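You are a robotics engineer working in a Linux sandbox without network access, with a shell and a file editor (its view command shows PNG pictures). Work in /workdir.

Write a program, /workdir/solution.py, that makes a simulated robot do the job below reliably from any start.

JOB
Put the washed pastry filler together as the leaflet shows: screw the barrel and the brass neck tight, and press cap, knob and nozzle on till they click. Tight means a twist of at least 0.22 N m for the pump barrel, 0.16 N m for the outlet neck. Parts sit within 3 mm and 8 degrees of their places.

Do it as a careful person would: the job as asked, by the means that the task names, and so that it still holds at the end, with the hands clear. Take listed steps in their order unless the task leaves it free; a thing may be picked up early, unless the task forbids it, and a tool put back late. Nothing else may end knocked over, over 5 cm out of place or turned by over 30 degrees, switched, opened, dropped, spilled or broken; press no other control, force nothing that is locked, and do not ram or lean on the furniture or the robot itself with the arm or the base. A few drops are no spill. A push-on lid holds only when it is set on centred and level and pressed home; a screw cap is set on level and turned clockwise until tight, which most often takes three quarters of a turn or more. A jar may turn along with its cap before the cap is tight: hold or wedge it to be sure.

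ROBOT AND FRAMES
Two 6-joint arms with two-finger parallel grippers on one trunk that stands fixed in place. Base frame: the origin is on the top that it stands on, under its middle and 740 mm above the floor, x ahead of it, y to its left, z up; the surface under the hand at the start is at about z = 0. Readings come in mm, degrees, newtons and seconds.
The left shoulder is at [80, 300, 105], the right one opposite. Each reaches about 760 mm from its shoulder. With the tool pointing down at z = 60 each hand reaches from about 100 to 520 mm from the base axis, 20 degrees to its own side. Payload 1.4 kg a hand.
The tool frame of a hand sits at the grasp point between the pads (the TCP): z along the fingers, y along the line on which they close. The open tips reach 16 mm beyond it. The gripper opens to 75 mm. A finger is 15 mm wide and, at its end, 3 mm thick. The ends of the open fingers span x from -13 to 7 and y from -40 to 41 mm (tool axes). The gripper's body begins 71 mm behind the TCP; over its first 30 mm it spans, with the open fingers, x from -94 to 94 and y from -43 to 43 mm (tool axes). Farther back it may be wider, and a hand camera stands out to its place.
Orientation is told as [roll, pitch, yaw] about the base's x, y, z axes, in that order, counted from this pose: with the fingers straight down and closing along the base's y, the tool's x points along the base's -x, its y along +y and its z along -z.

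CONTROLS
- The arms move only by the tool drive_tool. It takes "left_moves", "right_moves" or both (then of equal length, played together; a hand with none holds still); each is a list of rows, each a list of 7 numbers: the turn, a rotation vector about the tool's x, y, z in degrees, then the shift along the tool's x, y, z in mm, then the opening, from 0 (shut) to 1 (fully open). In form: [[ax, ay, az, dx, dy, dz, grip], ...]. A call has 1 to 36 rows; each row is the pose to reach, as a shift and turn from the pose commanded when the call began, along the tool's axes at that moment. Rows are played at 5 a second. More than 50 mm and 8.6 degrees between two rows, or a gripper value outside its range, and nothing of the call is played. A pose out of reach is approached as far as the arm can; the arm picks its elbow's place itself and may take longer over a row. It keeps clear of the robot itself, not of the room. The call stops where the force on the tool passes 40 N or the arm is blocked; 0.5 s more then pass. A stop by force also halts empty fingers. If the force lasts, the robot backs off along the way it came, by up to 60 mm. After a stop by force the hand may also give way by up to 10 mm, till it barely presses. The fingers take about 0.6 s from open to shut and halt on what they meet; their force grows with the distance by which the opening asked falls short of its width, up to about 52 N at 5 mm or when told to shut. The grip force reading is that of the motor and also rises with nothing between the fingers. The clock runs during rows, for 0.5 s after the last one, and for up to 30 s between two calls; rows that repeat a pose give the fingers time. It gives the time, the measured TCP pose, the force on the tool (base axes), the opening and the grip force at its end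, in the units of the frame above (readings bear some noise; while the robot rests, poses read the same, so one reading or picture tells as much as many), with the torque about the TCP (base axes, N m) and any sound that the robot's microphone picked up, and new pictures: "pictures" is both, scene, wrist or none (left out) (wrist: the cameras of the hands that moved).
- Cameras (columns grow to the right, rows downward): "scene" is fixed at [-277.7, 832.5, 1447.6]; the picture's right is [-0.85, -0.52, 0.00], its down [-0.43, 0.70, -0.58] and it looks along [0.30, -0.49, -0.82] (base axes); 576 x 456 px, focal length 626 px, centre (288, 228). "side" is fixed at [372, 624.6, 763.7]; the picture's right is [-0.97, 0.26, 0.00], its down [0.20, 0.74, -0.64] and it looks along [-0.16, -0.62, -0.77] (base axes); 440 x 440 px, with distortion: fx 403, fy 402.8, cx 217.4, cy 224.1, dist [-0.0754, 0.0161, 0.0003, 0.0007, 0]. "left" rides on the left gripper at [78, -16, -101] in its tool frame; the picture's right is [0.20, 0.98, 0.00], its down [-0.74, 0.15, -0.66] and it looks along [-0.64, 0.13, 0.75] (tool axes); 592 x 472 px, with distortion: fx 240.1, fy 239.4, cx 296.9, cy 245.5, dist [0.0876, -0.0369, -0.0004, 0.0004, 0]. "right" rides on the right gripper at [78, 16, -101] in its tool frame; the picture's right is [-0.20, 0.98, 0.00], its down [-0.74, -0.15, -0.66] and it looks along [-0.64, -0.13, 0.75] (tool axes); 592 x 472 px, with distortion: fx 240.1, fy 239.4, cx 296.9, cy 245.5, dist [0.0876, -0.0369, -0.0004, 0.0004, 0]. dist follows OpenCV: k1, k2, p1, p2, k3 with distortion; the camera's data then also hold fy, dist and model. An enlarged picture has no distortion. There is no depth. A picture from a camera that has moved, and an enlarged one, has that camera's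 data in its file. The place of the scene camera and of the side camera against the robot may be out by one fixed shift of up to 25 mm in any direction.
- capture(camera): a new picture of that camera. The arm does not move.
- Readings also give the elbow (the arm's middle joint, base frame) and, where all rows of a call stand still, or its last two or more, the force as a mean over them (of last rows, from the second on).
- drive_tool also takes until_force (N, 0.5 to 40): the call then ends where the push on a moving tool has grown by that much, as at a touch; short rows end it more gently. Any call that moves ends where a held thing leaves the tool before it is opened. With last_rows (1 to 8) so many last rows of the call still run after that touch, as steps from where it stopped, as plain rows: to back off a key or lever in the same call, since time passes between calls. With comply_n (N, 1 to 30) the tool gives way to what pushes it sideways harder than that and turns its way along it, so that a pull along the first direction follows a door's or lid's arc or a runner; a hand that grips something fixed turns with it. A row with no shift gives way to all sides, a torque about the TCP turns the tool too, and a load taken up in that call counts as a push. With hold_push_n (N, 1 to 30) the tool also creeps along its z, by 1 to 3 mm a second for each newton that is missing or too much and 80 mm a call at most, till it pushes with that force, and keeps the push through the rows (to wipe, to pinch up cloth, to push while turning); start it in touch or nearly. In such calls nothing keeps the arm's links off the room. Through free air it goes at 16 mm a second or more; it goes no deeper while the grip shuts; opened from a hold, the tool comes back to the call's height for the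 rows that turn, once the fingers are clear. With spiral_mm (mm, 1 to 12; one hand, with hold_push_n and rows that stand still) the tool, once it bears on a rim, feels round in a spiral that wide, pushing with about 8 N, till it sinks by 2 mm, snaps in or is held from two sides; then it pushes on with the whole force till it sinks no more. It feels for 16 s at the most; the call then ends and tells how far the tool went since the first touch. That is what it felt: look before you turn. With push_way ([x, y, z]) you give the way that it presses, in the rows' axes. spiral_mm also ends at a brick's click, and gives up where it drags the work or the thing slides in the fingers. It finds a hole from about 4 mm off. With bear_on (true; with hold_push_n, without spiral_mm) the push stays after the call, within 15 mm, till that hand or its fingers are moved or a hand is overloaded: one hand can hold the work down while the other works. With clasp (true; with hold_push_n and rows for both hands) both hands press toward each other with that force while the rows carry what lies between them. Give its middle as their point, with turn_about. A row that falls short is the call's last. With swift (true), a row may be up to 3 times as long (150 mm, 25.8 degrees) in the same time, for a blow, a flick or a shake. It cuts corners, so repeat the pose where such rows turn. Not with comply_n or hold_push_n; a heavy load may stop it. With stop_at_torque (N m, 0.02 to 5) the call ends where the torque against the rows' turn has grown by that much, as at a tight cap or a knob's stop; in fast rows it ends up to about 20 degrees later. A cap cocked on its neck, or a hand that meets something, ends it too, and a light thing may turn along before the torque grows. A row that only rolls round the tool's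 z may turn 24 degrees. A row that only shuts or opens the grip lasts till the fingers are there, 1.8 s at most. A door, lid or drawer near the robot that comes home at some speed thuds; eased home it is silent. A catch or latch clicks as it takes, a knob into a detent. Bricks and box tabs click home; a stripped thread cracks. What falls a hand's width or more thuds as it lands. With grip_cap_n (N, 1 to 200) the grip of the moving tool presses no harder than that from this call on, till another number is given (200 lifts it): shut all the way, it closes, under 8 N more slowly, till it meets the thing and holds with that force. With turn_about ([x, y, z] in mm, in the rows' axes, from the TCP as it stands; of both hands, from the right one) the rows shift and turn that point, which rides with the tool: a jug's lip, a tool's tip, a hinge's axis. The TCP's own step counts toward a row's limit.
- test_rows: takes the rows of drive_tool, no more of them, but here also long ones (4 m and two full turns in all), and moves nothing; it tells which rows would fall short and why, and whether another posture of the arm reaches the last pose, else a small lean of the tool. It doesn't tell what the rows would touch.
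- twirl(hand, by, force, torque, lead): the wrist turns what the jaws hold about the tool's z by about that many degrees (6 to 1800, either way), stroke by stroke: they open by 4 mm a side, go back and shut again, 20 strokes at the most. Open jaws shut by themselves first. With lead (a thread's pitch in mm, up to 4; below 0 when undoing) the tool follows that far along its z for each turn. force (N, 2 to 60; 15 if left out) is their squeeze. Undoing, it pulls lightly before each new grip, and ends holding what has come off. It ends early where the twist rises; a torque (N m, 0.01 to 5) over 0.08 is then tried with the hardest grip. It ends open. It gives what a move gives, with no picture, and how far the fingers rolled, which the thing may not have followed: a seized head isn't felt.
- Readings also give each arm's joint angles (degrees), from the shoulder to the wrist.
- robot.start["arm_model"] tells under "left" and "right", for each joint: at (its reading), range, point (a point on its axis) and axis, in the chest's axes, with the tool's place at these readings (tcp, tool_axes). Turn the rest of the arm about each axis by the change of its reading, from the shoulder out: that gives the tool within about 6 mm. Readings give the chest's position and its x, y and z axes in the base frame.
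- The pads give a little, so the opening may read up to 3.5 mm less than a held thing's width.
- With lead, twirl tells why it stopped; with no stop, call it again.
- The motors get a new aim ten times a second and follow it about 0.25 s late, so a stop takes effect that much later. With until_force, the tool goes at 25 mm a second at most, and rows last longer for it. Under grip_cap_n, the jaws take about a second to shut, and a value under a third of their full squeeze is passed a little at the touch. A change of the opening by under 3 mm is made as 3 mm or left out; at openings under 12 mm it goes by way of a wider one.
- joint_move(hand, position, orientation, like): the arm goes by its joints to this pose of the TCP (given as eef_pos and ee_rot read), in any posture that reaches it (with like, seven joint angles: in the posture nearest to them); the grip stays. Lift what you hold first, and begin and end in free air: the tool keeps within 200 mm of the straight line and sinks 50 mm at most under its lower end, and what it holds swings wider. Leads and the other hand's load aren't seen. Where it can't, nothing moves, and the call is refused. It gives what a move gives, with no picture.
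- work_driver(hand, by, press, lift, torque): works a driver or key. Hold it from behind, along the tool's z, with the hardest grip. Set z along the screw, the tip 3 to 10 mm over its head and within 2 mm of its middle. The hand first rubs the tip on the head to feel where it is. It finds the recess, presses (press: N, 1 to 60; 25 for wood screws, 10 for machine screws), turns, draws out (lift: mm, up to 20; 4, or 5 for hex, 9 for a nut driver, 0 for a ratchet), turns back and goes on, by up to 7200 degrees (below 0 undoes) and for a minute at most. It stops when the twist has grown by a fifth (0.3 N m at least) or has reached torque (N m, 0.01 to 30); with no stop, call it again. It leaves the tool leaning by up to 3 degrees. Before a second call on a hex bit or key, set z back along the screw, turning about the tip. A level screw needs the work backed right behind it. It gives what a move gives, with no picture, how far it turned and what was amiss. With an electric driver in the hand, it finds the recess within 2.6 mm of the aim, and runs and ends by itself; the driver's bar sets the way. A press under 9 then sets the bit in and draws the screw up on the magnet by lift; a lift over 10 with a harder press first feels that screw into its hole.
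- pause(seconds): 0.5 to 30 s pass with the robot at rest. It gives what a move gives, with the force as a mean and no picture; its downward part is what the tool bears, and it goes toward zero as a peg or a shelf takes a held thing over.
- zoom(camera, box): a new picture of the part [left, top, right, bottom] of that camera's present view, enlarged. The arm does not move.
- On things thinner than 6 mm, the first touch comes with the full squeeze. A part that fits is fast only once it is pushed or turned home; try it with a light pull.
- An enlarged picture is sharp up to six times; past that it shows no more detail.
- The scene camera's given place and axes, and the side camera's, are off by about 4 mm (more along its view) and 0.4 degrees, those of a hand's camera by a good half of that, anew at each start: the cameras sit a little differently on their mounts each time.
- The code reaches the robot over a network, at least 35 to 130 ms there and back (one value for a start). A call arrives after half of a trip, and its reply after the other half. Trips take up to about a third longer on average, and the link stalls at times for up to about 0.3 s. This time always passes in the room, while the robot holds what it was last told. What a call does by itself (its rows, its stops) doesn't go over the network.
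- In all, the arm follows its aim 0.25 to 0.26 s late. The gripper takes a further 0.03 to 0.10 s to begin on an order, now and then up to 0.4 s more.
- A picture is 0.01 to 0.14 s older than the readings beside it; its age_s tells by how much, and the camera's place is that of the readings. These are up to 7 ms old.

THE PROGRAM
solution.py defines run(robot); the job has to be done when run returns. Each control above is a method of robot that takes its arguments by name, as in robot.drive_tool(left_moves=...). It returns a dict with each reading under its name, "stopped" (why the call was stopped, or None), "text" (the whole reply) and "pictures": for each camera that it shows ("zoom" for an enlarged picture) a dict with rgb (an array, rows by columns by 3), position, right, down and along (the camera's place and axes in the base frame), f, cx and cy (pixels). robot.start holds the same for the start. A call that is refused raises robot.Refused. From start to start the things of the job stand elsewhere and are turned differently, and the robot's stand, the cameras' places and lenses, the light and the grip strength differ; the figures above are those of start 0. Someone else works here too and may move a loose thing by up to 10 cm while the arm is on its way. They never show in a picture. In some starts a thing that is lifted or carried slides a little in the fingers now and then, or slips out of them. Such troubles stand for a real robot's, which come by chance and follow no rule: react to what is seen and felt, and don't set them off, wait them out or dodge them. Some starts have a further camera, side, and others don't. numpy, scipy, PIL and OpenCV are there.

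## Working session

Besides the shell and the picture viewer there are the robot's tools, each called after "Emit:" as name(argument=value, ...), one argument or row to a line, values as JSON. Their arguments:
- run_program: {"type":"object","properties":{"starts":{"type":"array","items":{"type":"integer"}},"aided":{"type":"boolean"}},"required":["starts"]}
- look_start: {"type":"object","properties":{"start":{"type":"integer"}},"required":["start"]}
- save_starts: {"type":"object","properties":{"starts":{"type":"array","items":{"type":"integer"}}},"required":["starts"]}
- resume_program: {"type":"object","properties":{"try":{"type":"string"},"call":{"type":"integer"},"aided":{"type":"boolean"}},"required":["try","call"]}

Start 0 reads:
time_s: 0.0
left_eef_pos: [399.6, 296.7, 123.5]
left_ee_rot: [-0.4, -0.5, 0.6]
left_force: [-1.0, -1.5, -0.2]
left_ft_torque: [0.01, 0.0, -0.02]
left_finger_gap: 75.0
left_grip_force: 0.0
left_joint angles: [0.2, 24.6, 0.0, 74.8, 80.1, 89.6, 0.8]
left_elbow: [190.1, 298.8, 345.0]
right_eef_pos: [399.3, -296.6, 130.8]
right_ee_rot: [0.5, -0.5, -0.4]
right_force: [-0.9, 0.7, 0.4]
right_ft_torque: [0.03, -0.03, 0.02]
right_finger_gap: 75.0
right_grip_force: 0.1
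right_joint angles: [0.3, 24.8, 0.0, 72.9, 81.8, 89.5, 0.7]
right_elbow: [191.0, -298.9, 344.9]
chest position: [-0.0, -0.0, 105.1]
chest axes: [[1.0, 0.0, 0.0], [0.0, 1.0, 0.0], [0.0, 0.0, 1.0]]
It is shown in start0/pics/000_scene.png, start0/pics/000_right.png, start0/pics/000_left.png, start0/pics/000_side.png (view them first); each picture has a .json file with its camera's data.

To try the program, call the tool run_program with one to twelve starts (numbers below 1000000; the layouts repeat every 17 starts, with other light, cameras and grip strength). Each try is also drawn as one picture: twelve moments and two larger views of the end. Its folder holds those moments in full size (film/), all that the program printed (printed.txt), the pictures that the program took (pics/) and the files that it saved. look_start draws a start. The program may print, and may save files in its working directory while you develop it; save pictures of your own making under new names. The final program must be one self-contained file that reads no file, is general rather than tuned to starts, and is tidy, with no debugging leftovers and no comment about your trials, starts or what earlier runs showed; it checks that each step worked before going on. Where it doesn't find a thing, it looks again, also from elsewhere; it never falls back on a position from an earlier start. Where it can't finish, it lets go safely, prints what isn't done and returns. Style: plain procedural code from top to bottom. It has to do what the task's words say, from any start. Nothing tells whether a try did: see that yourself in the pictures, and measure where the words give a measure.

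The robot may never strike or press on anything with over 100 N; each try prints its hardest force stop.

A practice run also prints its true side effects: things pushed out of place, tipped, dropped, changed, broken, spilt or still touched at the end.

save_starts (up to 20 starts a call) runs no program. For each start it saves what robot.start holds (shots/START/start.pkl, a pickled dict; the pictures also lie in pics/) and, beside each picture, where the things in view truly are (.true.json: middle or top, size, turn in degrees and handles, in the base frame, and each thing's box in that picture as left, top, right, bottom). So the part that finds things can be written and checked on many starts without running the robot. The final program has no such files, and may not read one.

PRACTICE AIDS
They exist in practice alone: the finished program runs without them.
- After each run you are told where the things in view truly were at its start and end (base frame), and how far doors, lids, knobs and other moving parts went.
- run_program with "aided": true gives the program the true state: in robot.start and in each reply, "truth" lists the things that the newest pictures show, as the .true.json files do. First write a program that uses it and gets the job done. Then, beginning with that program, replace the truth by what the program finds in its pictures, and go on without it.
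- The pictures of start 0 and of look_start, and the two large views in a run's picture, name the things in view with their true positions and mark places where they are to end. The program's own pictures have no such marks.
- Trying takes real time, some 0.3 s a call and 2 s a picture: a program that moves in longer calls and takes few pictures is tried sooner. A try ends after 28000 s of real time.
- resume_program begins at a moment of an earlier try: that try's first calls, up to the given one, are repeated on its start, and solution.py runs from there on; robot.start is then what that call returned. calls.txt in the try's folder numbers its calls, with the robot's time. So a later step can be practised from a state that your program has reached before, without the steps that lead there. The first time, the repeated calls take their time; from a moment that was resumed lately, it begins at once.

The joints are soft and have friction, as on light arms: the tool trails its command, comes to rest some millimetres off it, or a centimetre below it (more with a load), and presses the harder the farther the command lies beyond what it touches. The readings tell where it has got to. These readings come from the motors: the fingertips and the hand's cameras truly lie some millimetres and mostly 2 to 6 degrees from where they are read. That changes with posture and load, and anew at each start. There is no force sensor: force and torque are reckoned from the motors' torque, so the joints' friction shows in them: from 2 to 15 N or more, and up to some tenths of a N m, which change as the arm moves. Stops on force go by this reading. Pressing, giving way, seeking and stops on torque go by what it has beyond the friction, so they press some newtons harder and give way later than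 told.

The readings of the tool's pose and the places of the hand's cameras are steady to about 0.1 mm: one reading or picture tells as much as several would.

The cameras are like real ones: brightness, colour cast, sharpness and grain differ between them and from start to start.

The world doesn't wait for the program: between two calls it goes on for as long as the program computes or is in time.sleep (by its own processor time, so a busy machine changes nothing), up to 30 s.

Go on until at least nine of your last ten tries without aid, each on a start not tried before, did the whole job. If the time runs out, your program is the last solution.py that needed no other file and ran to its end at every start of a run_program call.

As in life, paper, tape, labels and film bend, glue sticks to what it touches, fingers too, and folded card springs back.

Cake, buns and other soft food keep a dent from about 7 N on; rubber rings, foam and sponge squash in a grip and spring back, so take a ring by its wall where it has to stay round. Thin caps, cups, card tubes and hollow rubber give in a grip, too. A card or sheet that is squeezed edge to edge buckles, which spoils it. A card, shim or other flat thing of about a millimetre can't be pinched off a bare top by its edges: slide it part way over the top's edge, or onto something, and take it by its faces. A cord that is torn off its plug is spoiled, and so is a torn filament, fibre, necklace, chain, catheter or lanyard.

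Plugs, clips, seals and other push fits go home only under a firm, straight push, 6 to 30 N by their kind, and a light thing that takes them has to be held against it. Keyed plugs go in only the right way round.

```bash
cd /workdir; ls -laR . | head -60; cat start0/pics/*.json; nproc; free -g; python3 -V
```

```text
.:
total 16
drwxr-xr-x  4 agent agent 4096 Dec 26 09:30 .
drwxr-xr-x 22 root  root  4096 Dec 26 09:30 ..
drwxr-xr-x  2 agent agent 4096 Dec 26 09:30 pics
drwxr-xr-x  3 agent agent 4096 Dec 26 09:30 start0

./pics:
total 8
drwxr-xr-x 2 agent agent 4096 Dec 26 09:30 .
drwxr-xr-x 4 agent agent 4096 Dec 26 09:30 ..

./start0:
total 12
drwxr-xr-x 3 agent agent 4096 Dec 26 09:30 .
drwxr-xr-x 4 agent agent 4096 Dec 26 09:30 ..
drwxr-xr-x 2 agent agent 4096 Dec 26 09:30 pics

./start0/pics:
total 1488
drwxr-xr-x 2 agent agent   4096 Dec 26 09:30 .
drwxr-xr-x 3 agent agent   4096 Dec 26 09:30 ..
-rw-r--r-- 1 agent agent    274 Jan  1  1970 000_left.json
-rw-r--r-- 1 agent agent 428567 Jan  1  1970 000_left.png
-rw-r--r-- 1 agent agent    274 Jan  1  1970 000_right.json
-rw-r--r-- 1 agent agent 364898 Jan  1  1970 000_right.png
-rw-r--r-- 1 agent agent    198 Jan  1  1970 000_scene.json
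-rw-r--r-- 1 agent agent 413390 Jan  1  1970 000_scene.png
-rw-r--r-- 1 agent agent    273 Jan  1  1970 000_side.json
-rw-r--r-- 1 agent agent 283158 Jan  1  1970 000_side.png
{"position": [320.5, 279.7, 222.8], "right": [-0.2133, 0.9769, -0.0107], "down": [0.7321, 0.1671, 0.6604], "along": [0.647, 0.1329, -0.7508], "f": 240.1, "cx": 296.9, "cy": 245.5, "fy": 239.4, "dist": [0.0876, -0.0369, -0.0004, 0.0004, 0], "model": "radial", "age_s": 0.034}{"position": [320.5, -280.3, 230.3], "right": [0.2096, 0.9778, 0.0072], "down": [0.733, -0.162, 0.6607], "along": [0.6472, -0.1332, -0.7507], "f": 240.1, "cx": 296.9, "cy": 245.5, "fy": 239.4, "dist": [0.0876, -0.0369, -0.0004, 0.0004, 0], "model": "radial", "age_s": 0.038}{"position": [-277.7, 832.5, 1447.6], "right": [-0.8512, -0.5249, 0.0], "down": [-0.4291, 0.6957, -0.5761], "along": [0.3024, -0.4903, -0.8174], "f": 626.4, "cx": 288.0, "cy": 228.0, "age_s": 0.068}{"position": [372.0, 624.6, 763.7], "right": [-0.9667, 0.2561, 0.0], "down": [0.1969, 0.7434, -0.6392], "along": [-0.1637, -0.6179, -0.7691], "f": 403.0, "cx": 217.4, "cy": 224.1, "fy": 402.8, "dist": [-0.0754, 0.0161, 0.0003, 0.0007, 0], "model": "radial", "age_s": 0.106}2
               total        used        free      shared  buff/cache   available
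Mem:               3           0           3           0           0           3
Swap:              0           0           0
Python 3.13.15
```

View /workdir/start0/pics/000_scene.png

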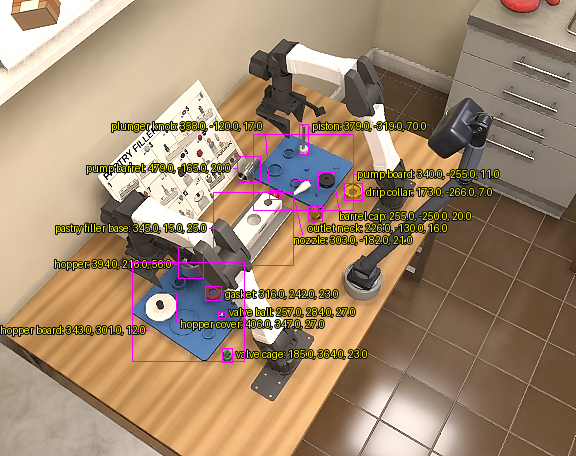

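View /workdir/start0/pics/000_right.png

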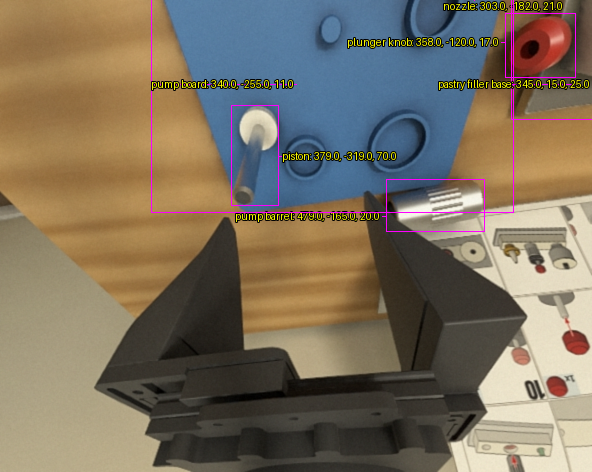

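View /workdir/start0/pics/000_left.png

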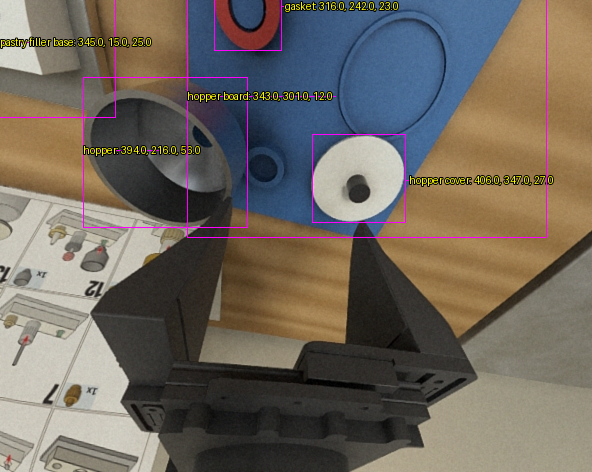

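View /workdir/start0/pics/000_side.png

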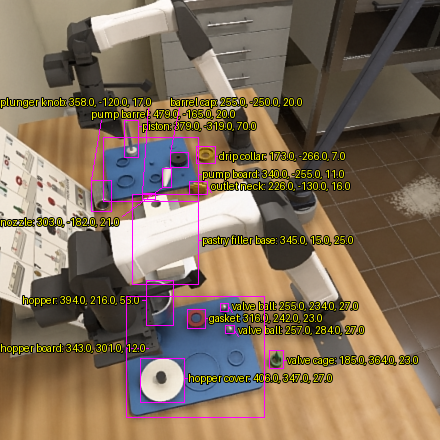

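Emit:
save_starts(
  starts=[0,1,2,3,4,5,6,7,8,9,10,11,12,13,14,15,16],
)

```text
shots/0: start.pkl, pics/000_scene.true.json, pics/000_right.true.json, pics/000_left.true.json, pics/000_side.true.json
shots/1: start.pkl, pics/000_scene.true.json, pics/000_right.true.json, pics/000_left.true.json, pics/000_side.true.json
shots/2: start.pkl, pics/000_scene.true.json, pics/000_right.true.json, pics/000_left.true.json, pics/000_side.true.json
shots/3: start.pkl, pics/000_scene.true.json, pics/000_right.true.json, pics/000_left.true.json, pics/000_side.true.json
shots/4: start.pkl, pics/000_scene.true.json, pics/000_right.true.json, pics/000_left.true.json, pics/000_side.true.json
shots/5: start.pkl, pics/000_scene.true.json, pics/000_right.true.json, pics/000_left.true.json, pics/000_side.true.json
shots/6: start.pkl, pics/000_scene.true.json, pics/000_right.true.json, pics/000_left.true.json, pics/000_side.true.json
shots/7: start.pkl, pics/000_scene.true.json, pics/000_right.true.json, pics/000_left.true.json, pics/000_side.true.json
shots/8: start.pkl, pics/000_scene.true.json, pics/000_right.true.json, pics/000_left.true.json, pics/000_side.true.json
shots/9: start.pkl, pics/000_scene.true.json, pics/000_right.true.json, pics/000_left.true.json, pics/000_side.true.json
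shots/10: start.pkl, pics/000_scene.true.json, pics/000_right.true.json, pics/000_left.true.json, pics/000_side.true.json
shots/11: start.pkl, pics/000_scene.true.json, pics/000_right.true.json, pics/000_left.true.json, pics/000_side.true.json
shots/12: start.pkl, pics/000_scene.true.json, pics/000_right.true.json, pics/000_left.true.json, pics/000_side.true.json
shots/13: start.pkl, pics/000_scene.true.json, pics/000_right.true.json, pics/000_left.true.json, pics/000_side.true.json
shots/14: start.pkl, pics/000_scene.true.json, pics/000_right.true.json, pics/000_left.true.json, pics/000_side.true.json
shots/15: start.pkl, pics/000_scene.true.json, pics/000_right.true.json, pics/000_left.true.json, pics/000_side.true.json
shots/16: start.pkl, pics/000_scene.true.json, pics/000_right.true.json, pics/000_left.true.json, pics/000_side.true.json
```

```bash
cd /workdir; ls -la shots/0 shots/0/pics; cat shots/0/pics/000_scene.true.json; echo; python3 -c "
import pickle
s=pickle.load(open('shots/0/start.pkl','rb'))
for k,v in s.items():
    if k=='pictures':
        for c,p in v.items(): print(c,{a:(b if a!='rgb' else b.shape) for a,b in p.items()})
    else: print(k,repr(v))
"
```

```text
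shots/0:
total 2992
drwxr-xr-x  3 agent agent    4096 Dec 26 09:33 .
drwxr-xr-x 19 agent agent    4096 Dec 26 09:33 ..
drwxr-xr-x  2 agent agent    4096 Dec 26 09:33 pics
-rw-r--r--  1 agent agent 3050611 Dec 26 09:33 start.pkl

shots/0/pics:
total 1508
drwxr-xr-x 2 agent agent   4096 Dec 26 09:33 .
drwxr-xr-x 3 agent agent   4096 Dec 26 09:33 ..
-rw-r--r-- 1 agent agent    274 Jan  1  1970 000_left.json
-rw-r--r-- 1 agent agent 447797 Jan  1  1970 000_left.png
-rw-r--r-- 1 agent agent   2371 Jan  1  1970 000_left.true.json
-rw-r--r-- 1 agent agent    274 Jan  1  1970 000_right.json
-rw-r--r-- 1 agent agent 375108 Jan  1  1970 000_right.png
-rw-r--r-- 1 agent agent   2401 Jan  1  1970 000_right.true.json
-rw-r--r-- 1 agent agent    198 Jan  1  1970 000_scene.json
-rw-r--r-- 1 agent agent 404694 Jan  1  1970 000_scene.png
-rw-r--r-- 1 agent agent   2664 Jan  1  1970 000_scene.true.json
-rw-r--r-- 1 agent agent    273 Jan  1  1970 000_side.json
-rw-r--r-- 1 agent agent 268201 Jan  1  1970 000_side.png
-rw-r--r-- 1 agent agent   2692 Jan  1  1970 000_side.true.json
{"time_s": 0.0, "things": [{"name": "valve ball", "centre": [255.0, 234.0, 27.0], "size": [16.0, 16.0, 16.0], "yaw": -92.0, "tilt": 0, "foot_top_z": [19.0, 35.0]}, {"name": "valve ball", "centre": [257.0, 284.0, 27.0], "size": [16.0, 16.0, 16.0], "yaw": -92.0, "tilt": 0, "foot_top_z": [19.0, 35.0], "box": [218, 312, 225, 318]}, {"name": "valve cage", "centre": [185.0, 364.0, 23.0], "size": [24.0, 24.0, 46.0], "yaw": -89.0, "tilt": 0, "foot_top_z": [0.0, 46.0], "box": [222, 348, 232, 362]}, {"name": "hopper", "centre": [394.0, 216.0, 56.0], "size": [76.0, 76.0, 88.0], "yaw": -1.0, "tilt": 0, "foot_top_z": [12.0, 100.0], "box": [178, 247, 203, 278]}, {"name": "hopper cover", "centre": [406.0, 347.0, 27.0], "size":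 [80.0, 80.0, 30.0], "yaw": -149.0, "tilt": 0, "foot_top_z": [12.0, 42.0], "box": [145, 293, 176, 321]}, {"name": "gasket", "centre": [316.0, 242.0, 23.0], "size": [39.0, 39.0, 5.0], "yaw": -92.0, "tilt": 0, "foot_top_z": [20.0, 25.0], "box": [205, 286, 221, 300]}, {"name": "piston", "centre": [379.0, -319.0, 70.0], "size": [29.0, 29.0, 115.0], "yaw": 170.0, "tilt": 0, "foot_top_z": [12.0, 127.0], "box": [299, 124, 308, 154]}, {"name": "drip collar", "centre": [173.0, -266.0, 7.0], "size": [54.0, 54.0, 13.0], "yaw": -135.0, "tilt": 0, "foot_top_z": [0.0, 13.0], "box": [344, 183, 362, 200]}, {"name": "pump barrel", "centre": [479.0, -165.0, 20.0], "size": [40.0, 40.0, 75.0], "yaw": 5.0, "tilt": 90, "foot_top_z": [0.0, 41.0], "box": [237, 156, 260, 182]}, {"name": "barrel cap", "centre": [255.0, -250.0, 20.0], "size": [49.0, 49.0, 16.0], "yaw": 90.0, "tilt": 0, "foot_top_z": [12.0, 28.0], "box": [318, 172, 335, 189]}, {"name": "plunger knob", "centre": [358.0, -120.0, 17.0], "size": [32.0, 32.0, 25.0], "yaw": 75.0, "tilt": 124, "foot_top_z": [-5.0, 40.0], "box": [269, 190, 280, 199]}, {"name": "outlet neck", "centre": [226.0, -130.0, 16.0], "size": [32.0, 32.0, 45.0], "yaw": 156.0, "tilt": 90, "foot_top_z": [0.0, 32.0], "box": [308, 206, 322, 221]}, {"name": "nozzle", "centre": [303.0, -182.0, 21.0], "size": [23.0, 23.0, 55.0], "yaw": 136.0, "tilt": 101, "foot_top_z": [1.0, 41.0], "box": [293, 180, 311, 195]}, {"name": "hopper board", "centre": [343.0, 301.0, 12.0], "size": [200.0, 250.0, 23.0], "yaw": -92.0, "tilt": 0, "foot_top_z": [0.0, 23.0], "box": [132, 262, 244, 361]}, {"name": "pump board", "centre": [340.0, -255.0, 11.0], "size": [210.0, 240.0, 21.0], "yaw": -90.0, "tilt": 0, "foot_top_z": [0.0, 21.0], "box": [253, 134, 353, 210]}, {"name": "pastry filler base", "centre":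 [345.0, 15.0, 25.0], "size": [244.0, 120.0, 50.0], "yaw": -90.0, "tilt": 0, "foot_top_z": [0.0, 50.0], "box": [213, 192, 293, 265]}]}
stopped None
text 'time_s: 0.0\nleft_eef_pos: [399.6, 296.7, 123.5]\nleft_ee_rot: [-0.4, -0.5, 0.6]\nleft_force: [-1.0, -1.5, -0.2]\nleft_ft_torque: [0.01, 0.0, -0.02]\nleft_finger_gap: 75.0\nleft_grip_force: 0.0\nleft_joint angles: [0.2, 24.6, 0.0, 74.8, 80.1, 89.6, 0.8]\nleft_elbow: [190.1, 298.8, 345.0]\nright_eef_pos: [399.3, -296.6, 130.8]\nright_ee_rot: [0.5, -0.5, -0.4]\nright_force: [-0.9, 0.7, 0.4]\nright_ft_torque: [0.03, -0.03, 0.02]\nright_finger_gap: 75.0\nright_grip_force: 0.1\nright_joint angles: [0.3, 24.8, 0.0, 72.9, 81.8, 89.5, 0.7]\nright_elbow: [191.0, -298.9, 344.9]\nchest position: [-0.0, -0.0, 105.1]\nchest axes: [[1.0, 0.0, 0.0], [0.0, 1.0, 0.0], [0.0, 0.0, 1.0]]'
time_s 0.0
left_eef_pos [399.6, 296.7, 123.5]
left_ee_rot [-0.4, -0.5, 0.6]
left_force [-1.0, -1.5, -0.2]
left_ft_torque [0.01, 0.0, -0.02]
left_finger_gap 75.0
left_grip_force 0.0
left_joint angles [0.2, 24.6, 0.0, 74.8, 80.1, 89.6, 0.8]
left_elbow [190.1, 298.8, 345.0]
right_eef_pos [399.3, -296.6, 130.8]
right_ee_rot [0.5, -0.5, -0.4]
right_force [-0.9, 0.7, 0.4]
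right_ft_torque [0.03, -0.03, 0.02]
right_finger_gap 75.0
right_grip_force 0.1
right_joint angles [0.3, 24.8, 0.0, 72.9, 81.8, 89.5, 0.7]
right_elbow [191.0, -298.9, 344.9]
chest position [-0.0, -0.0, 105.1]
chest axes [[1.0, 0.0, 0.0], [0.0, 1.0, 0.0], [0.0, 0.0, 1.0]]
scene {'position': array([-277.7,  832.5, 1447.6]), 'right': array([-0.8512, -0.5249,  0.    ]), 'down': array([-0.4291,  0.6957, -0.5761]), 'along': array([ 0.3024, -0.4903, -0.8174]), 'f': 626.4, 'cx': 288.0, 'cy': 228.0, 'age_s': 0.068, 'rgb': (456, 576, 3)}
right {'position': array([ 320.5, -280.3,  230.3]), 'right': array([0.2096, 0.9778, 0.0072]), 'down': array([ 0.733 , -0.162 ,  0.6607]), 'along': array([ 0.6472, -0.1332, -0.7507]), 'f': 240.1, 'cx': 296.9, 'cy': 245.5, 'fy': 239.4, 'dist': array([ 0.0876, -0.0369, -0.0004,  0.0004,  0.    ]), 'model': 'radial', 'age_s': 0.038, 'rgb': (472, 592, 3)}
left {'position': array([320.5, 279.7, 222.8]), 'right': array([-0.2133,  0.9769, -0.0107]), 'down': array([0.7321, 0.1671, 0.6604]), 'along': array([ 0.647 ,  0.1329, -0.7508]), 'f': 240.1, 'cx': 296.9, 'cy': 245.5, 'fy': 239.4, 'dist': array([ 0.0876, -0.0369, -0.0004,  0.0004,  0.    ]), 'model': 'radial', 'age_s': 0.034, 'rgb': (472, 592, 3)}
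side {'position': array([372. , 624.6, 763.7]), 'right': array([-0.9667,  0.2561,  0.    ]), 'down': array([ 0.1969,  0.7434, -0.6392]), 'along': array([-0.1637, -0.6179, -0.7691]), 'f': 403.0, 'cx': 217.4, 'cy': 224.1, 'fy': 402.8, 'dist': array([-0.0754,  0.0161,  0.0003,  0.0007,  0.    ]), 'model': 'radial', 'age_s': 0.106, 'rgb': (440, 440, 3)}
arm_model {'left': {'at': [0.24, 24.64, 0.0, 74.79, 80.09, 89.58, 0.83], 'range': [[-148.0, 173.0], [-88.0, 118.0], [0.0, 0.0], [2.0, 175.0], [-88.0, 88.0], [2.0, 178.0], [-118.0, 118.0]], 'point': [[60.0, 300.0, -40.9], [80.0, 299.9, 0.0], [80.0, 299.9, 0.0], [190.0, 299.4, 240.0], [441.6, 298.4, 259.1], [481.7, 298.2, 185.4], [442.5, 298.2, 149.8]], 'axis': [[0.0, 0.0, -1.0], [0.0042, 1.0, 0.0], [0.0, 0.0, 0.0], [0.0042, 1.0, 0.0], [0.0042, 1.0, 0.0], [1.0, -0.0042, 0.0085], [-0.0085, 0.0073, 0.9999]], 'slides': [False, False, False, False, False, False, False], 'tcp': [399.6, 296.7, 18.4], 'tool_axes': [[-0.9999, -0.0103, -0.0084], [-0.0102, 0.9999, -0.0074], [0.0085, -0.0073, -0.9999]]}, 'right': {'at': [0.26, 24.79, 0.0, 72.91, 81.84, 89.55, 0.67], 'range': [[-148.0, 173.0], [-88.0, 118.0], [0.0, 0.0], [2.0, 175.0], [-88.0, 88.0], [2.0, 178.0], [-118.0, 118.0]], 'point': [[60.0, -300.0, -40.9], [80.0, -299.9, 0.0], [80.0, -299.9, 0.0], [190.7, -299.4, 239.7], [441.5, -298.3, 266.3], [481.6, -298.1, 192.7], [442.4, -298.0, 157.0]], 'axis': [[0.0, 0.0, 1.0], [-0.0045, 1.0, 0.0], [0.0, 0.0, 0.0], [-0.0045, 1.0, 0.0], [-0.0045, 1.0, 0.0], [-1.0, -0.0045, -0.008], [0.0079, 0.0079, -0.9999]], 'slides': [False, False, False, False, False, False, False], 'tcp': [399.4, -296.6, 25.7], 'tool_axes': [[-0.9999, 0.0072, -0.0079], [0.0072, 0.9999, 0.008], [0.0079, 0.0079, -0.9999]]}}
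```

```bash
cd /workdir; python3 -c "
import json,glob
from PIL import Image
for s in range(17):
    T={}
    for c in ['scene','side','left','right']:
        t=json.load(open(f'shots/{s}/pics/000_{c}.true.json'))
    t=json.load(open(f'shots/{s}/pics/000_scene.true.json'))
    print('---',s, json.load(open(f'shots/{s}/pics/000_scene.json'))['position'])
    for x in t['things']:
        print('  %-20s'%x['name'],x['centre'],x['size'],x['yaw'],x['tilt'],x['foot_top_z'], [k for k in x if k not in ('name','centre','size','yaw','tilt','foot_top_z','box')])
    if s>5: break
ims=[Image.open(f'shots/{s}/pics/000_scene.png') for s in range(17)]
W=Image.new('RGB',(576*3,456*3))
for i in range(9): W.paste(ims[i],((i%3)*576,(i//3)*456))
W.save('/tmp/a.png')
W=Image.new('RGB',(576*3,456*3))
for i in range(8): W.paste(ims[9+i],((i%3)*576,(i//3)*456))
W.save('/tmp/b.png')
"
```

```text
--- 0 [-277.7, 832.5, 1447.6]
  valve ball           [255.0, 234.0, 27.0] [16.0, 16.0, 16.0] -92.0 0 [19.0, 35.0] []
  valve ball           [257.0, 284.0, 27.0] [16.0, 16.0, 16.0] -92.0 0 [19.0, 35.0] []
  valve cage           [185.0, 364.0, 23.0] [24.0, 24.0, 46.0] -89.0 0 [0.0, 46.0] []
  hopper               [394.0, 216.0, 56.0] [76.0, 76.0, 88.0] -1.0 0 [12.0, 100.0] []
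  hopper cover         [406.0, 347.0, 27.0] [80.0, 80.0, 30.0] -149.0 0 [12.0, 42.0] []
  gasket               [316.0, 242.0, 23.0] [39.0, 39.0, 5.0] -92.0 0 [20.0, 25.0] []
  piston               [379.0, -319.0, 70.0] [29.0, 29.0, 115.0] 170.0 0 [12.0, 127.0] []
  drip collar          [173.0, -266.0, 7.0] [54.0, 54.0, 13.0] -135.0 0 [0.0, 13.0] []
  pump barrel          [479.0, -165.0, 20.0] [40.0, 40.0, 75.0] 5.0 90 [0.0, 41.0] []
  barrel cap           [255.0, -250.0, 20.0] [49.0, 49.0, 16.0] 90.0 0 [12.0, 28.0] []
  plunger knob         [358.0, -120.0, 17.0] [32.0, 32.0, 25.0] 75.0 124 [-5.0, 40.0] []
  outlet neck          [226.0, -130.0, 16.0] [32.0, 32.0, 45.0] 156.0 90 [0.0, 32.0] []
  nozzle               [303.0, -182.0, 21.0] [23.0, 23.0, 55.0] 136.0 101 [1.0, 41.0] []
  hopper board         [343.0, 301.0, 12.0] [200.0, 250.0, 23.0] -92.0 0 [0.0, 23.0] []
  pump board           [340.0, -255.0, 11.0] [210.0, 240.0, 21.0] -90.0 0 [0.0, 21.0] []
  pastry filler base   [345.0, 15.0, 25.0] [244.0, 120.0, 50.0] -90.0 0 [0.0, 50.0] []
--- 1 [-326.9, -439.7, 633.9]
  valve ball           [268.0, 396.0, 27.0] [16.0, 16.0, 16.0] -83.0 0 [19.0, 35.0] []
  valve ball           [262.0, 446.0, 27.0] [16.0, 16.0, 16.0] -83.0 0 [19.0, 35.0] []
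  valve cage           [314.0, 524.0, 35.0] [24.0, 24.0, 46.0] -98.0 0 [12.0, 58.0] []
  hopper               [417.0, 450.0, 56.0] [76.0, 76.0, 88.0] -83.0 0 [12.0, 100.0] []
  hopper cover         [419.0, 563.0, 27.0] [80.0, 80.0, 30.0] 132.0 0 [12.0, 42.0] []
  gasket               [326.0, 413.0, 23.0] [39.0, 39.0, 5.0] -83.0 0 [20.0, 25.0] []
  piston               [387.0, -120.0, 70.0] [29.0, 29.0, 115.0] -32.0 0 [12.0, 127.0] []
  drip collar          [224.0, -101.0, 19.0] [54.0, 54.0, 13.0] -13.0 0 [12.0, 25.0] []
  pump barrel          [379.0, 74.0, 20.0] [40.0, 40.0, 75.0] 90.0 90 [-6.0, 45.0] []
  barrel cap           [187.0, -180.0, 8.0] [49.0, 49.0, 16.0] 83.0 0 [0.0, 16.0] []
  plunger knob         [224.0, -25.0, 25.0] [32.0, 32.0, 25.0] -18.0 0 [12.0, 37.0] []
  outlet neck          [326.0, 47.0, 27.0] [32.0, 32.0, 45.0] -4.0 90 [6.0, 48.0] []
  nozzle               [375.0, -67.0, 21.0] [23.0, 23.0, 55.0] -21.0 101 [1.0, 41.0] []
  hopper board         [344.0, 476.0, 12.0] [200.0, 250.0, 23.0] -83.0 0 [0.0, 23.0] []
  pump board           [340.0, -55.0, 11.0] [210.0, 240.0, 21.0] -90.0 0 [0.0, 21.0] []
  pastry filler base   [345.0, 215.0, 25.0] [244.0, 120.0, 50.0] -90.0 0 [0.0, 50.0] []
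--- 2 [-0.5, 65.0, 1010.0]
  valve ball           [263.0, 108.0, 27.0] [16.0, 16.0, 16.0] -91.0 0 [19.0, 35.0] []
  valve ball           [264.0, 158.0, 27.0] [16.0, 16.0, 16.0] -91.0 0 [19.0, 35.0] []
  valve cage           [151.0, 272.0, 10.0] [24.0, 24.0, 46.0] 98.0 98 [-8.0, 29.0] []
  hopper               [444.0, 200.0, 56.0] [76.0, 76.0, 88.0] 71.0 0 [12.0, 100.0] []
  hopper cover         [338.0, 222.0, 27.0] [80.0, 80.0, 30.0] -91.0 0 [12.0, 42.0] []
  gasket               [323.0, 117.0, 23.0] [39.0, 39.0, 5.0] -91.0 0 [20.0, 25.0] []
  piston               [401.0, -179.0, 19.0] [29.0, 29.0, 115.0] 179.0 90 [0.0, 38.0] []
  drip collar          [132.0, -458.0, 7.0] [54.0, 54.0, 13.0] 159.0 0 [0.0, 13.0] []
  pump barrel          [456.0, -307.0, 32.0] [40.0, 40.0, 75.0] 148.0 90 [12.0, 52.0] []
  barrel cap           [187.0, -353.0, 8.0] [49.0, 49.0, 16.0] -173.0 0 [0.0, 16.0] []
  plunger knob         [370.0, -315.0, 25.0] [32.0, 32.0, 25.0] -156.0 0 [12.0, 37.0] []
  outlet neck          [236.0, -214.0, 15.0] [32.0, 32.0, 45.0] 94.0 90 [-6.0, 36.0] []
  nozzle               [446.0, -407.0, 21.0] [23.0, 23.0, 55.0] -48.0 101 [1.0, 41.0] []
  pump board           [340.0, -355.0, 11.0] [210.0, 240.0, 21.0] -90.0 0 [0.0, 21.0] []
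  hopper board         [349.0, 177.0, 12.0] [200.0, 250.0, 23.0] -91.0 0 [0.0, 23.0] []
  pastry filler base   [345.0, -85.0, 25.0] [244.0, 120.0, 50.0] -90.0 0 [0.0, 50.0] []
--- 3 [-93.4, 643.8, 683.3]
  valve ball           [265.0, 204.0, 27.0] [16.0, 16.0, 16.0] -91.0 0 [19.0, 35.0] []
  valve ball           [266.0, 254.0, 27.0] [16.0, 16.0, 16.0] -91.0 0 [19.0, 35.0] []
  valve cage           [313.0, 277.0, 35.0] [24.0, 24.0, 46.0] 78.0 0 [12.0, 58.0] []
  hopper               [412.0, 204.0, 56.0] [76.0, 76.0, 88.0] -117.0 0 [12.0, 100.0] []
  hopper cover         [411.0, 354.0, 27.0] [80.0, 80.0, 30.0] 151.0 0 [12.0, 42.0] []
  gasket               [325.0, 213.0, 23.0] [39.0, 39.0, 5.0] -91.0 0 [20.0, 25.0] []
  piston               [457.0, -182.0, 70.0] [29.0, 29.0, 115.0] 178.0 0 [12.0, 127.0] []
  drip collar          [250.0, -373.0, 15.0] [54.0, 54.0, 13.0] -76.0 18 [-2.0, 31.0] []
  pump barrel          [387.0, -151.0, 32.0] [40.0, 40.0, 75.0] 109.0 90 [12.0, 52.0] []
  barrel cap           [213.0, -281.0, 17.0] [49.0, 49.0, 16.0] 16.0 25 [-3.0, 37.0] []
  plunger knob         [411.0, -329.0, 25.0] [32.0, 32.0, 25.0] -33.0 0 [12.0, 37.0] []
  outlet neck          [213.0, -123.0, 16.0] [32.0, 32.0, 45.0] -20.0 90 [0.0, 32.0] []
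  nozzle               [440.0, -235.0, 23.0] [23.0, 23.0, 55.0] -104.0 90 [7.0, 40.0] []
  hopper board         [351.0, 273.0, 12.0] [200.0, 250.0, 23.0] -91.0 0 [0.0, 23.0] []
  pump board           [340.0, -255.0, 11.0] [210.0, 240.0, 21.0] -90.0 0 [0.0, 21.0] []
  pastry filler base   [345.0, 15.0, 25.0] [244.0, 120.0, 50.0] -90.0 0 [0.0, 50.0] []
--- 4 [-364.8, -709.7, 1487.2]
  valve ball           [253.0, 219.0, 27.0] [16.0, 16.0, 16.0] -88.0 0 [19.0, 35.0] []
  valve cage           [168.0, 253.0, 10.0] [24.0, 24.0, 46.0] 91.0 98 [-8.0, 29.0] []
  hopper               [407.0, 259.0, 56.0] [76.0, 76.0, 88.0] -88.0 0 [12.0, 100.0] []
  hopper cover         [322.0, 336.0, 27.0] [80.0, 80.0, 30.0] -88.0 0 [12.0, 42.0] []
  gasket               [312.0, 231.0, 23.0] [39.0, 39.0, 5.0] -88.0 0 [20.0, 25.0] []
  piston               [323.0, -322.0, 70.0] [29.0, 29.0, 115.0] -96.0 0 [12.0, 127.0] []
  drip collar          [254.0, -373.0, 15.0] [54.0, 54.0, 13.0] 99.0 18 [-1.0, 31.0] []
  pump barrel          [407.0, -245.0, 31.0] [40.0, 40.0, 75.0] 66.0 90 [7.0, 56.0] []
  barrel cap           [255.0, -250.0, 20.0] [49.0, 49.0, 16.0] 90.0 0 [12.0, 28.0] []
  plunger knob         [370.0, -335.0, 25.0] [32.0, 32.0, 25.0] 91.0 0 [12.0, 37.0] []
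  outlet neck          [448.0, -103.0, 15.0] [32.0, 32.0, 45.0] 97.0 90 [-6.0, 36.0] []
  nozzle               [286.0, -126.0, 9.0] [23.0, 23.0, 55.0] 81.0 101 [-11.0, 29.0] []
  hopper board         [335.0, 292.0, 12.0] [200.0, 250.0, 23.0] -88.0 0 [0.0, 23.0] []
  pump board           [340.0, -255.0, 11.0] [210.0, 240.0, 21.0] -90.0 0 [0.0, 21.0] []
  pastry filler base   [345.0, 15.0, 25.0] [244.0, 120.0, 50.0] -90.0 0 [0.0, 50.0] []
  filler leaflet       [601.0, 22.0, 133.0] [420.0, 193.0, 265.0] -88.0 0 [0.0, 265.0] []
--- 5 [77.2, 932.3, 1174.2]
  valve ball           [274.0, 389.0, 27.0] [16.0, 16.0, 16.0] -80.0 0 [19.0, 35.0] []
  valve ball           [265.0, 438.0, 27.0] [16.0, 16.0, 16.0] -80.0 0 [19.0, 35.0] []
  valve cage           [177.0, 496.0, 23.0] [24.0, 24.0, 46.0] 87.0 0 [0.0, 46.0] []
  hopper               [427.0, 407.0, 56.0] [76.0, 76.0, 88.0] -167.0 0 [12.0, 100.0] []
  hopper cover         [383.0, 554.0, 27.0] [80.0, 80.0, 30.0] 165.0 0 [12.0, 42.0] []
  gasket               [332.0, 409.0, 23.0] [39.0, 39.0, 5.0] -80.0 0 [20.0, 25.0] []
  piston               [444.0, -67.0, 70.0] [29.0, 29.0, 115.0] -133.0 0 [12.0, 127.0] []
  drip collar          [135.0, -84.0, 7.0] [54.0, 54.0, 13.0] -1.0 0 [0.0, 13.0] []
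  pump barrel          [410.0, -5.0, 50.0] [40.0, 40.0, 75.0] 90.0 0 [12.0, 87.0] []
  barrel cap           [181.0, -166.0, 8.0] [49.0, 49.0, 16.0] -179.0 0 [0.0, 16.0] []
  plunger knob         [403.0, -132.0, 25.0] [32.0, 32.0, 25.0] 66.0 0 [12.0, 37.0] []
  outlet neck          [441.0, 71.0, 16.0] [32.0, 32.0, 45.0] -155.0 90 [0.0, 32.0] []
  nozzle               [333.0, -94.0, 22.0] [23.0, 23.0, 55.0] -51.0 102 [5.0, 39.0] []
  pastry filler base   [345.0, 215.0, 25.0] [244.0, 120.0, 50.0] -90.0 0 [0.0, 50.0] []
  filler leaflet       [600.0, 207.0, 133.0] [420.0, 193.0, 265.0] -90.0 0 [0.0, 265.0] []
  hopper board         [345.0, 473.0, 12.0] [200.0, 250.0, 23.0] -80.0 0 [0.0, 23.0] []
--- 6 [-319.1, 580.7, 1049.1]
  valve ball           [247.0, 125.0, 27.0] [16.0, 16.0, 16.0] -95.0 0 [19.0, 35.0] []
  valve ball           [251.0, 174.0, 27.0] [16.0, 16.0, 16.0] -95.0 0 [19.0, 35.0] []
  valve cage           [223.0, 286.0, 35.0] [24.0, 24.0, 46.0] 155.0 0 [12.0, 58.0] []
  hopper               [446.0, 189.0, 56.0] [76.0, 76.0, 88.0] 82.0 0 [12.0, 100.0] []
  hopper cover         [329.0, 233.0, 27.0] [80.0, 80.0, 30.0] -95.0 0 [12.0, 42.0] []
  gasket               [308.0, 130.0, 23.0] [39.0, 39.0, 5.0] -95.0 0 [20.0, 25.0] []
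  piston               [332.0, -422.0, 70.0] [29.0, 29.0, 115.0] 150.0 0 [12.0, 127.0] []
  drip collar          [200.0, -446.0, 13.0] [54.0, 54.0, 13.0] -41.0 15 [-3.0, 30.0] []
  pump barrel          [410.0, -305.0, 50.0] [40.0, 40.0, 75.0] 90.0 0 [12.0, 87.0] []
  barrel cap           [181.0, -359.0, 8.0] [49.0, 49.0, 16.0] 159.0 0 [0.0, 16.0] []
  plunger knob         [159.0, -259.0, 13.0] [32.0, 32.0, 25.0] -168.0 180 [0.0, 25.0] []
  outlet neck          [453.0, -383.0, 27.0] [32.0, 32.0, 45.0] 152.0 90 [6.0, 48.0] []
  nozzle               [275.0, -288.0, 21.0] [23.0, 23.0, 55.0] 172.0 101 [1.0, 41.0] []
  hopper board         [338.0, 187.0, 12.0] [200.0, 250.0, 23.0] -95.0 0 [0.0, 23.0] []
  pump board           [340.0, -355.0, 11.0] [210.0, 240.0, 21.0] -90.0 0 [0.0, 21.0] []
  pastry filler base   [345.0, -85.0, 25.0] [244.0, 120.0, 50.0] -90.0 0 [0.0, 50.0] []
```

View /tmp/a.png

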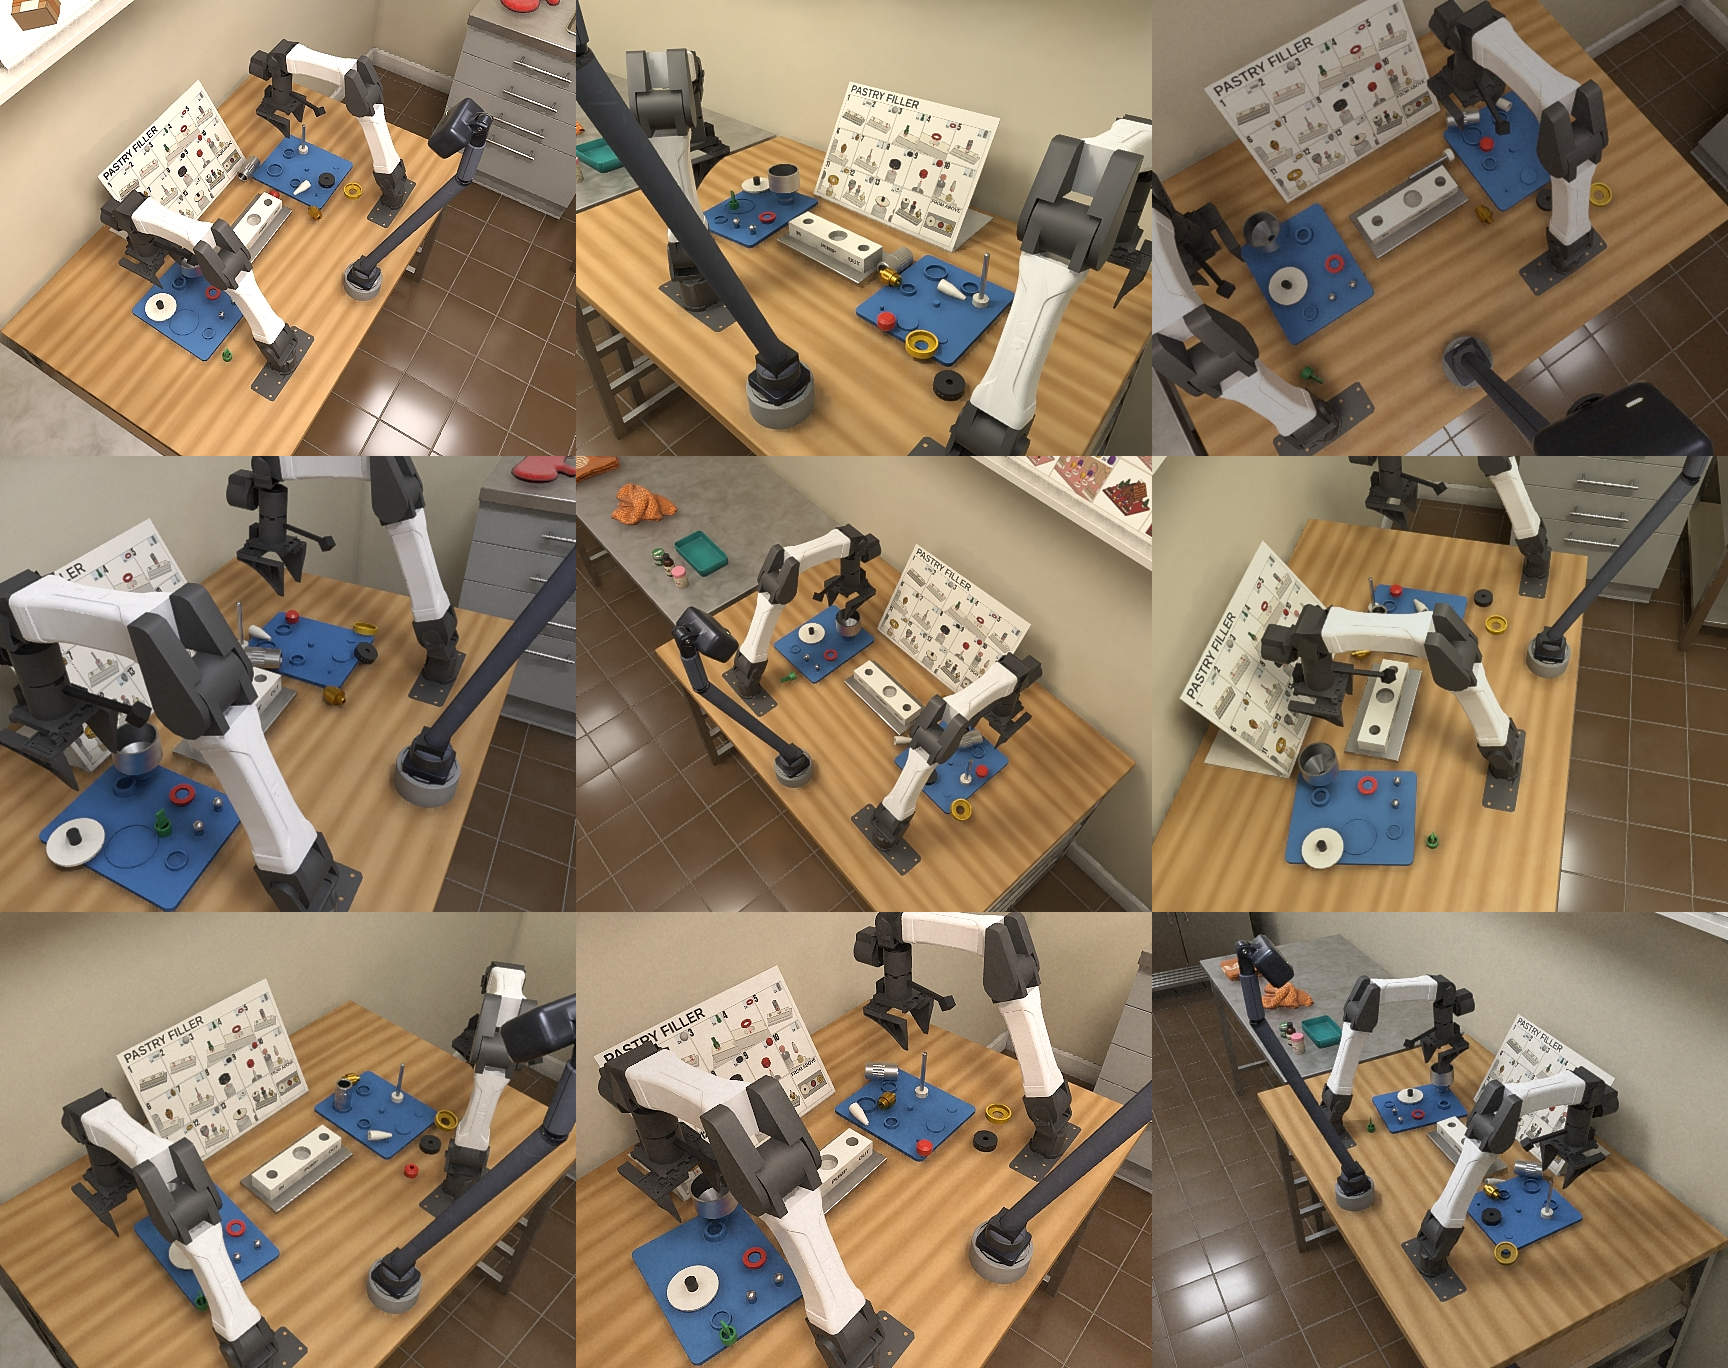

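```bash
cd /workdir; python3 -c "
import json,glob
for s in range(7,17):
    T={}
    for c in ['side','left','right','scene']:
        t=json.load(open(f'shots/{s}/pics/000_{c}.true.json'))
        for x in t['things']: T[x['name']+(str(x['centre']) if 'ball' in x['name'] else '')]=x
    print('---',s, json.load(open(f'shots/{s}/pics/000_scene.json'))['position'])
    print('; '.join('%s %s y%d t%d'%(x['name'].split()[-1],[int(v) for v in x['centre']],x['yaw'],x['tilt']) for x in T.values()))
"
cat > solution.py <<'EOF'
from PIL import Image
def run(robot):
    for i,box in enumerate([[230,70,330,160],[320,80,430,170],[230,140,330,230],[310,160,420,260],[190,200,320,300]]):
        r=robot.zoom(camera='scene',box=box)
        p=r['pictures']['zoom']
        print(p['rgb'].shape,{k:v for k,v in p.items() if k!='rgb'})
    print(r['text'])
    print([a for a in dir(robot) if not a.startswith('_')])
EOF
```

```text
--- 7 [-173.7, 552.8, 781.5]
ball [247, 277, 27] y-102 t0; ball [257, 326, 27] y-102 t0; cage [236, 390, 35] y177 t0; hopper [425, 250, 56] y-167 t0; cover [342, 374, 27] y-102 t0; gasket [307, 274, 23] y-102 t0; piston [349, -261, 70] y-40 t0; collar [186, -321, 7] y26 t0; barrel [457, -252, 32] y60 t90; cap [163, -227, 8] y-103 t0; knob [239, -117, 25] y-79 t0; neck [385, -182, 28] y88 t90; nozzle [403, -112, 22] y165 t102; board [344, 327, 12] y-102 t0; board [350, -201, 11] y-91 t0; base [345, 65, 25] y-90 t0
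--- 8 [-408.0, -1143.6, 1103.0]
ball [243, 219, 27] y-98 t0; ball [250, 269, 27] y-98 t0; cage [159, 245, 23] y59 t0; hopper [437, 306, 56] y-114 t0; cover [331, 323, 27] y-98 t0; gasket [304, 221, 23] y-98 t0; piston [381, -308, 70] y-46 t0; collar [220, -363, 15] y140 t20; barrel [435, -158, 31] y-135 t90; cap [255, -250, 20] y90 t0; knob [160, -187, 13] y14 t180; neck [302, -182, 28] y8 t90; nozzle [343, -140, 10] y-23 t102; board [337, 277, 12] y-98 t0; board [340, -255, 11] y-90 t0; base [345, 15, 25] y-90 t0
--- 9 [-447.8, -755.0, 891.3]
ball [255, 160, 27] y-90 t0; ball [255, 210, 27] y-90 t0; cage [194, 250, 23] y111 t0; hopper [410, 195, 56] y-90 t0; cover [437, 306, 27] y-111 t0; gasket [315, 170, 23] y-90 t0; piston [478, -110, 10] y172 t95; collar [262, -413, 18] y-180 t26; barrel [450, -317, 32] y165 t90; cap [236, -343, 20] y0 t0; knob [359, -383, 25] y136 t0; neck [423, -383, 27] y-73 t90; nozzle [256, -216, 21] y74 t101; board [340, -305, 11] y-90 t0; board [340, 230, 12] y-90 t0; base [345, -35, 25] y-90 t0
--- 10 [-205.7, 634.0, 769.2]
ball [268, 306, 27] y-89 t0; ball [268, 356, 27] y-89 t0; cage [203, 499, 10] y-117 t98; hopper [423, 342, 56] y-89 t0; cover [429, 445, 27] y20 t0; gasket [328, 317, 23] y-89 t0; piston [299, -118, 70] y55 t0; collar [289, -244, 19] y-96 t0; barrel [410, -105, 50] y90 t0; cap [163, -166, 8] y-100 t0; knob [259, -54, 25] y-105 t0; neck [353, -164, 28] y125 t90; nozzle [439, -30, 9] y97 t101; board [353, 377, 12] y-89 t0; board [340, -155, 11] y-90 t0; base [345, 115, 25] y-90 t0
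--- 11 [489.0, -499.9, 862.2]
ball [255, 210, 27] y-90 t0; ball [255, 260, 27] y-90 t0; cage [289, 443, 10] y-14 t103; hopper [410, 245, 56] y-90 t0; cover [391, 363, 27] y-81 t0; gasket [315, 220, 23] y-90 t0; piston [400, -334, 70] y127 t0; collar [162, -356, 7] y-130 t0; barrel [333, -312, 32] y-116 t90; cap [255, -250, 20] y90 t0; knob [354, -170, 25] y-135 t0; neck [223, -128, 16] y157 t90; nozzle [454, -256, 21] y60 t101; board [340, 280, 12] y-90 t0; board [340, -255, 11] y-90 t0; base [345, 15, 25] y-90 t0
--- 12 [-258.5, 769.4, 682.3]
ball [234, 415, 27] y-93 t0; ball [236, 465, 27] y-93 t0; cage [246, 558, 35] y163 t0; hopper [418, 409, 56] y-121 t0; cover [401, 552, 27] y-42 t0; gasket [294, 422, 23] y-93 t0; piston [416, 132, 10] y174 t95; collar [123, -142, 7] y163 t0; barrel [409, -130, 31] y48 t90; cap [169, -60, 8] y-85 t0; knob [261, 45, 25] y-103 t0; neck [320, -117, 27] y-14 t90; nozzle [232, -36, 25] y138 t86; base [345, 215, 25] y-90 t0; leaflet [601, 236, 133] y-88 t0; board [322, 480, 12] y-93 t0
--- 13 [983.3, -391.9, 699.8]
ball [173, -25, 27] y-45 t0; ball [138, 11, 27] y-45 t0; cage [39, 118, 23] y40 t0; hopper [234, 169, 56] y-85 t0; cover [144, 108, 27] y-45 t0; gasket [209, 25, 23] y-45 t0; piston [643, -326, 70] y25 t0; collar [420, -465, 7] y115 t0; barrel [572, -152, 32] y-42 t90; cap [554, -395, 20] y138 t0; knob [458, -272, 25] y-127 t0; neck [502, -172, 15] y115 t90; nozzle [620, -240, 21] y72 t101; board [562, -293, 11] y-45 t0; base [375, -99, 25] y-45 t0; board [184, 85, 12] y-45 t0
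--- 14 [636.2, -1099.1, 958.8]
ball [167, -25, 27] y-44 t0; ball [131, 10, 27] y-44 t0; cage [21, 96, 23] y-15 t0; hopper [192, 208, 56] y-163 t0; cover [136, 108, 27] y-44 t0; gasket [202, 25, 23] y-44 t0; piston [621, -301, 70] y5 t0; collar [460, -553, 7] y-168 t0; barrel [578, -142, 31] y119 t91; cap [438, -415, 8] y-95 t0; knob [407, -350, 16] y137 t90; neck [505, -219, 27] y48 t90; nozzle [569, -272, 21] y84 t101; board [562, -293, 11] y-45 t0; base [375, -99, 25] y-45 t0; board [176, 85, 12] y-44 t0
--- 15 [251.6, -1203.4, 1255.2]
cage [309, 418, 23] y-26 t0; hopper [422, 198, 56] y-98 t0; cover [324, 311, 27] y-89 t0; gasket [313, 206, 23] y-89 t0; piston [432, -313, 70] y162 t0; collar [154, -360, 7] y13 t0; barrel [441, -178, 31] y-150 t90; cap [161, -255, 8] y-100 t0; knob [352, -321, 25] y74 t0; neck [260, -211, 27] y92 t90; nozzle [319, -133, 16] y87 t117; board [337, 267, 12] y-89 t0; board [340, -255, 11] y-90 t0; base [345, 15, 25] y-90 t0; leaflet [605, 32, 133] y-88 t0
--- 16 [-770.2, -1034.9, 1223.1]
ball [264, 32, 27] y-91 t0; ball [265, 82, 27] y-91 t0; cage [192, 123, 23] y-2 t0; hopper [440, 105, 56] y177 t0; cover [339, 146, 27] y-91 t0; gasket [324, 41, 23] y-91 t0; piston [399, -467, 70] y-47 t0; collar [99, -581, 7] y-38 t0; barrel [362, -334, 20] y90 t90; cap [169, -480, 8] y136 t0; knob [300, -404, 25] y-100 t0; neck [351, -551, 27] y129 t90; nozzle [453, -453, 22] y70 t102; base [345, -185, 25] y-90 t0; board [352, -477, 11] y-93 t0; leaflet [602, -186, 133] y-91 t0
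```

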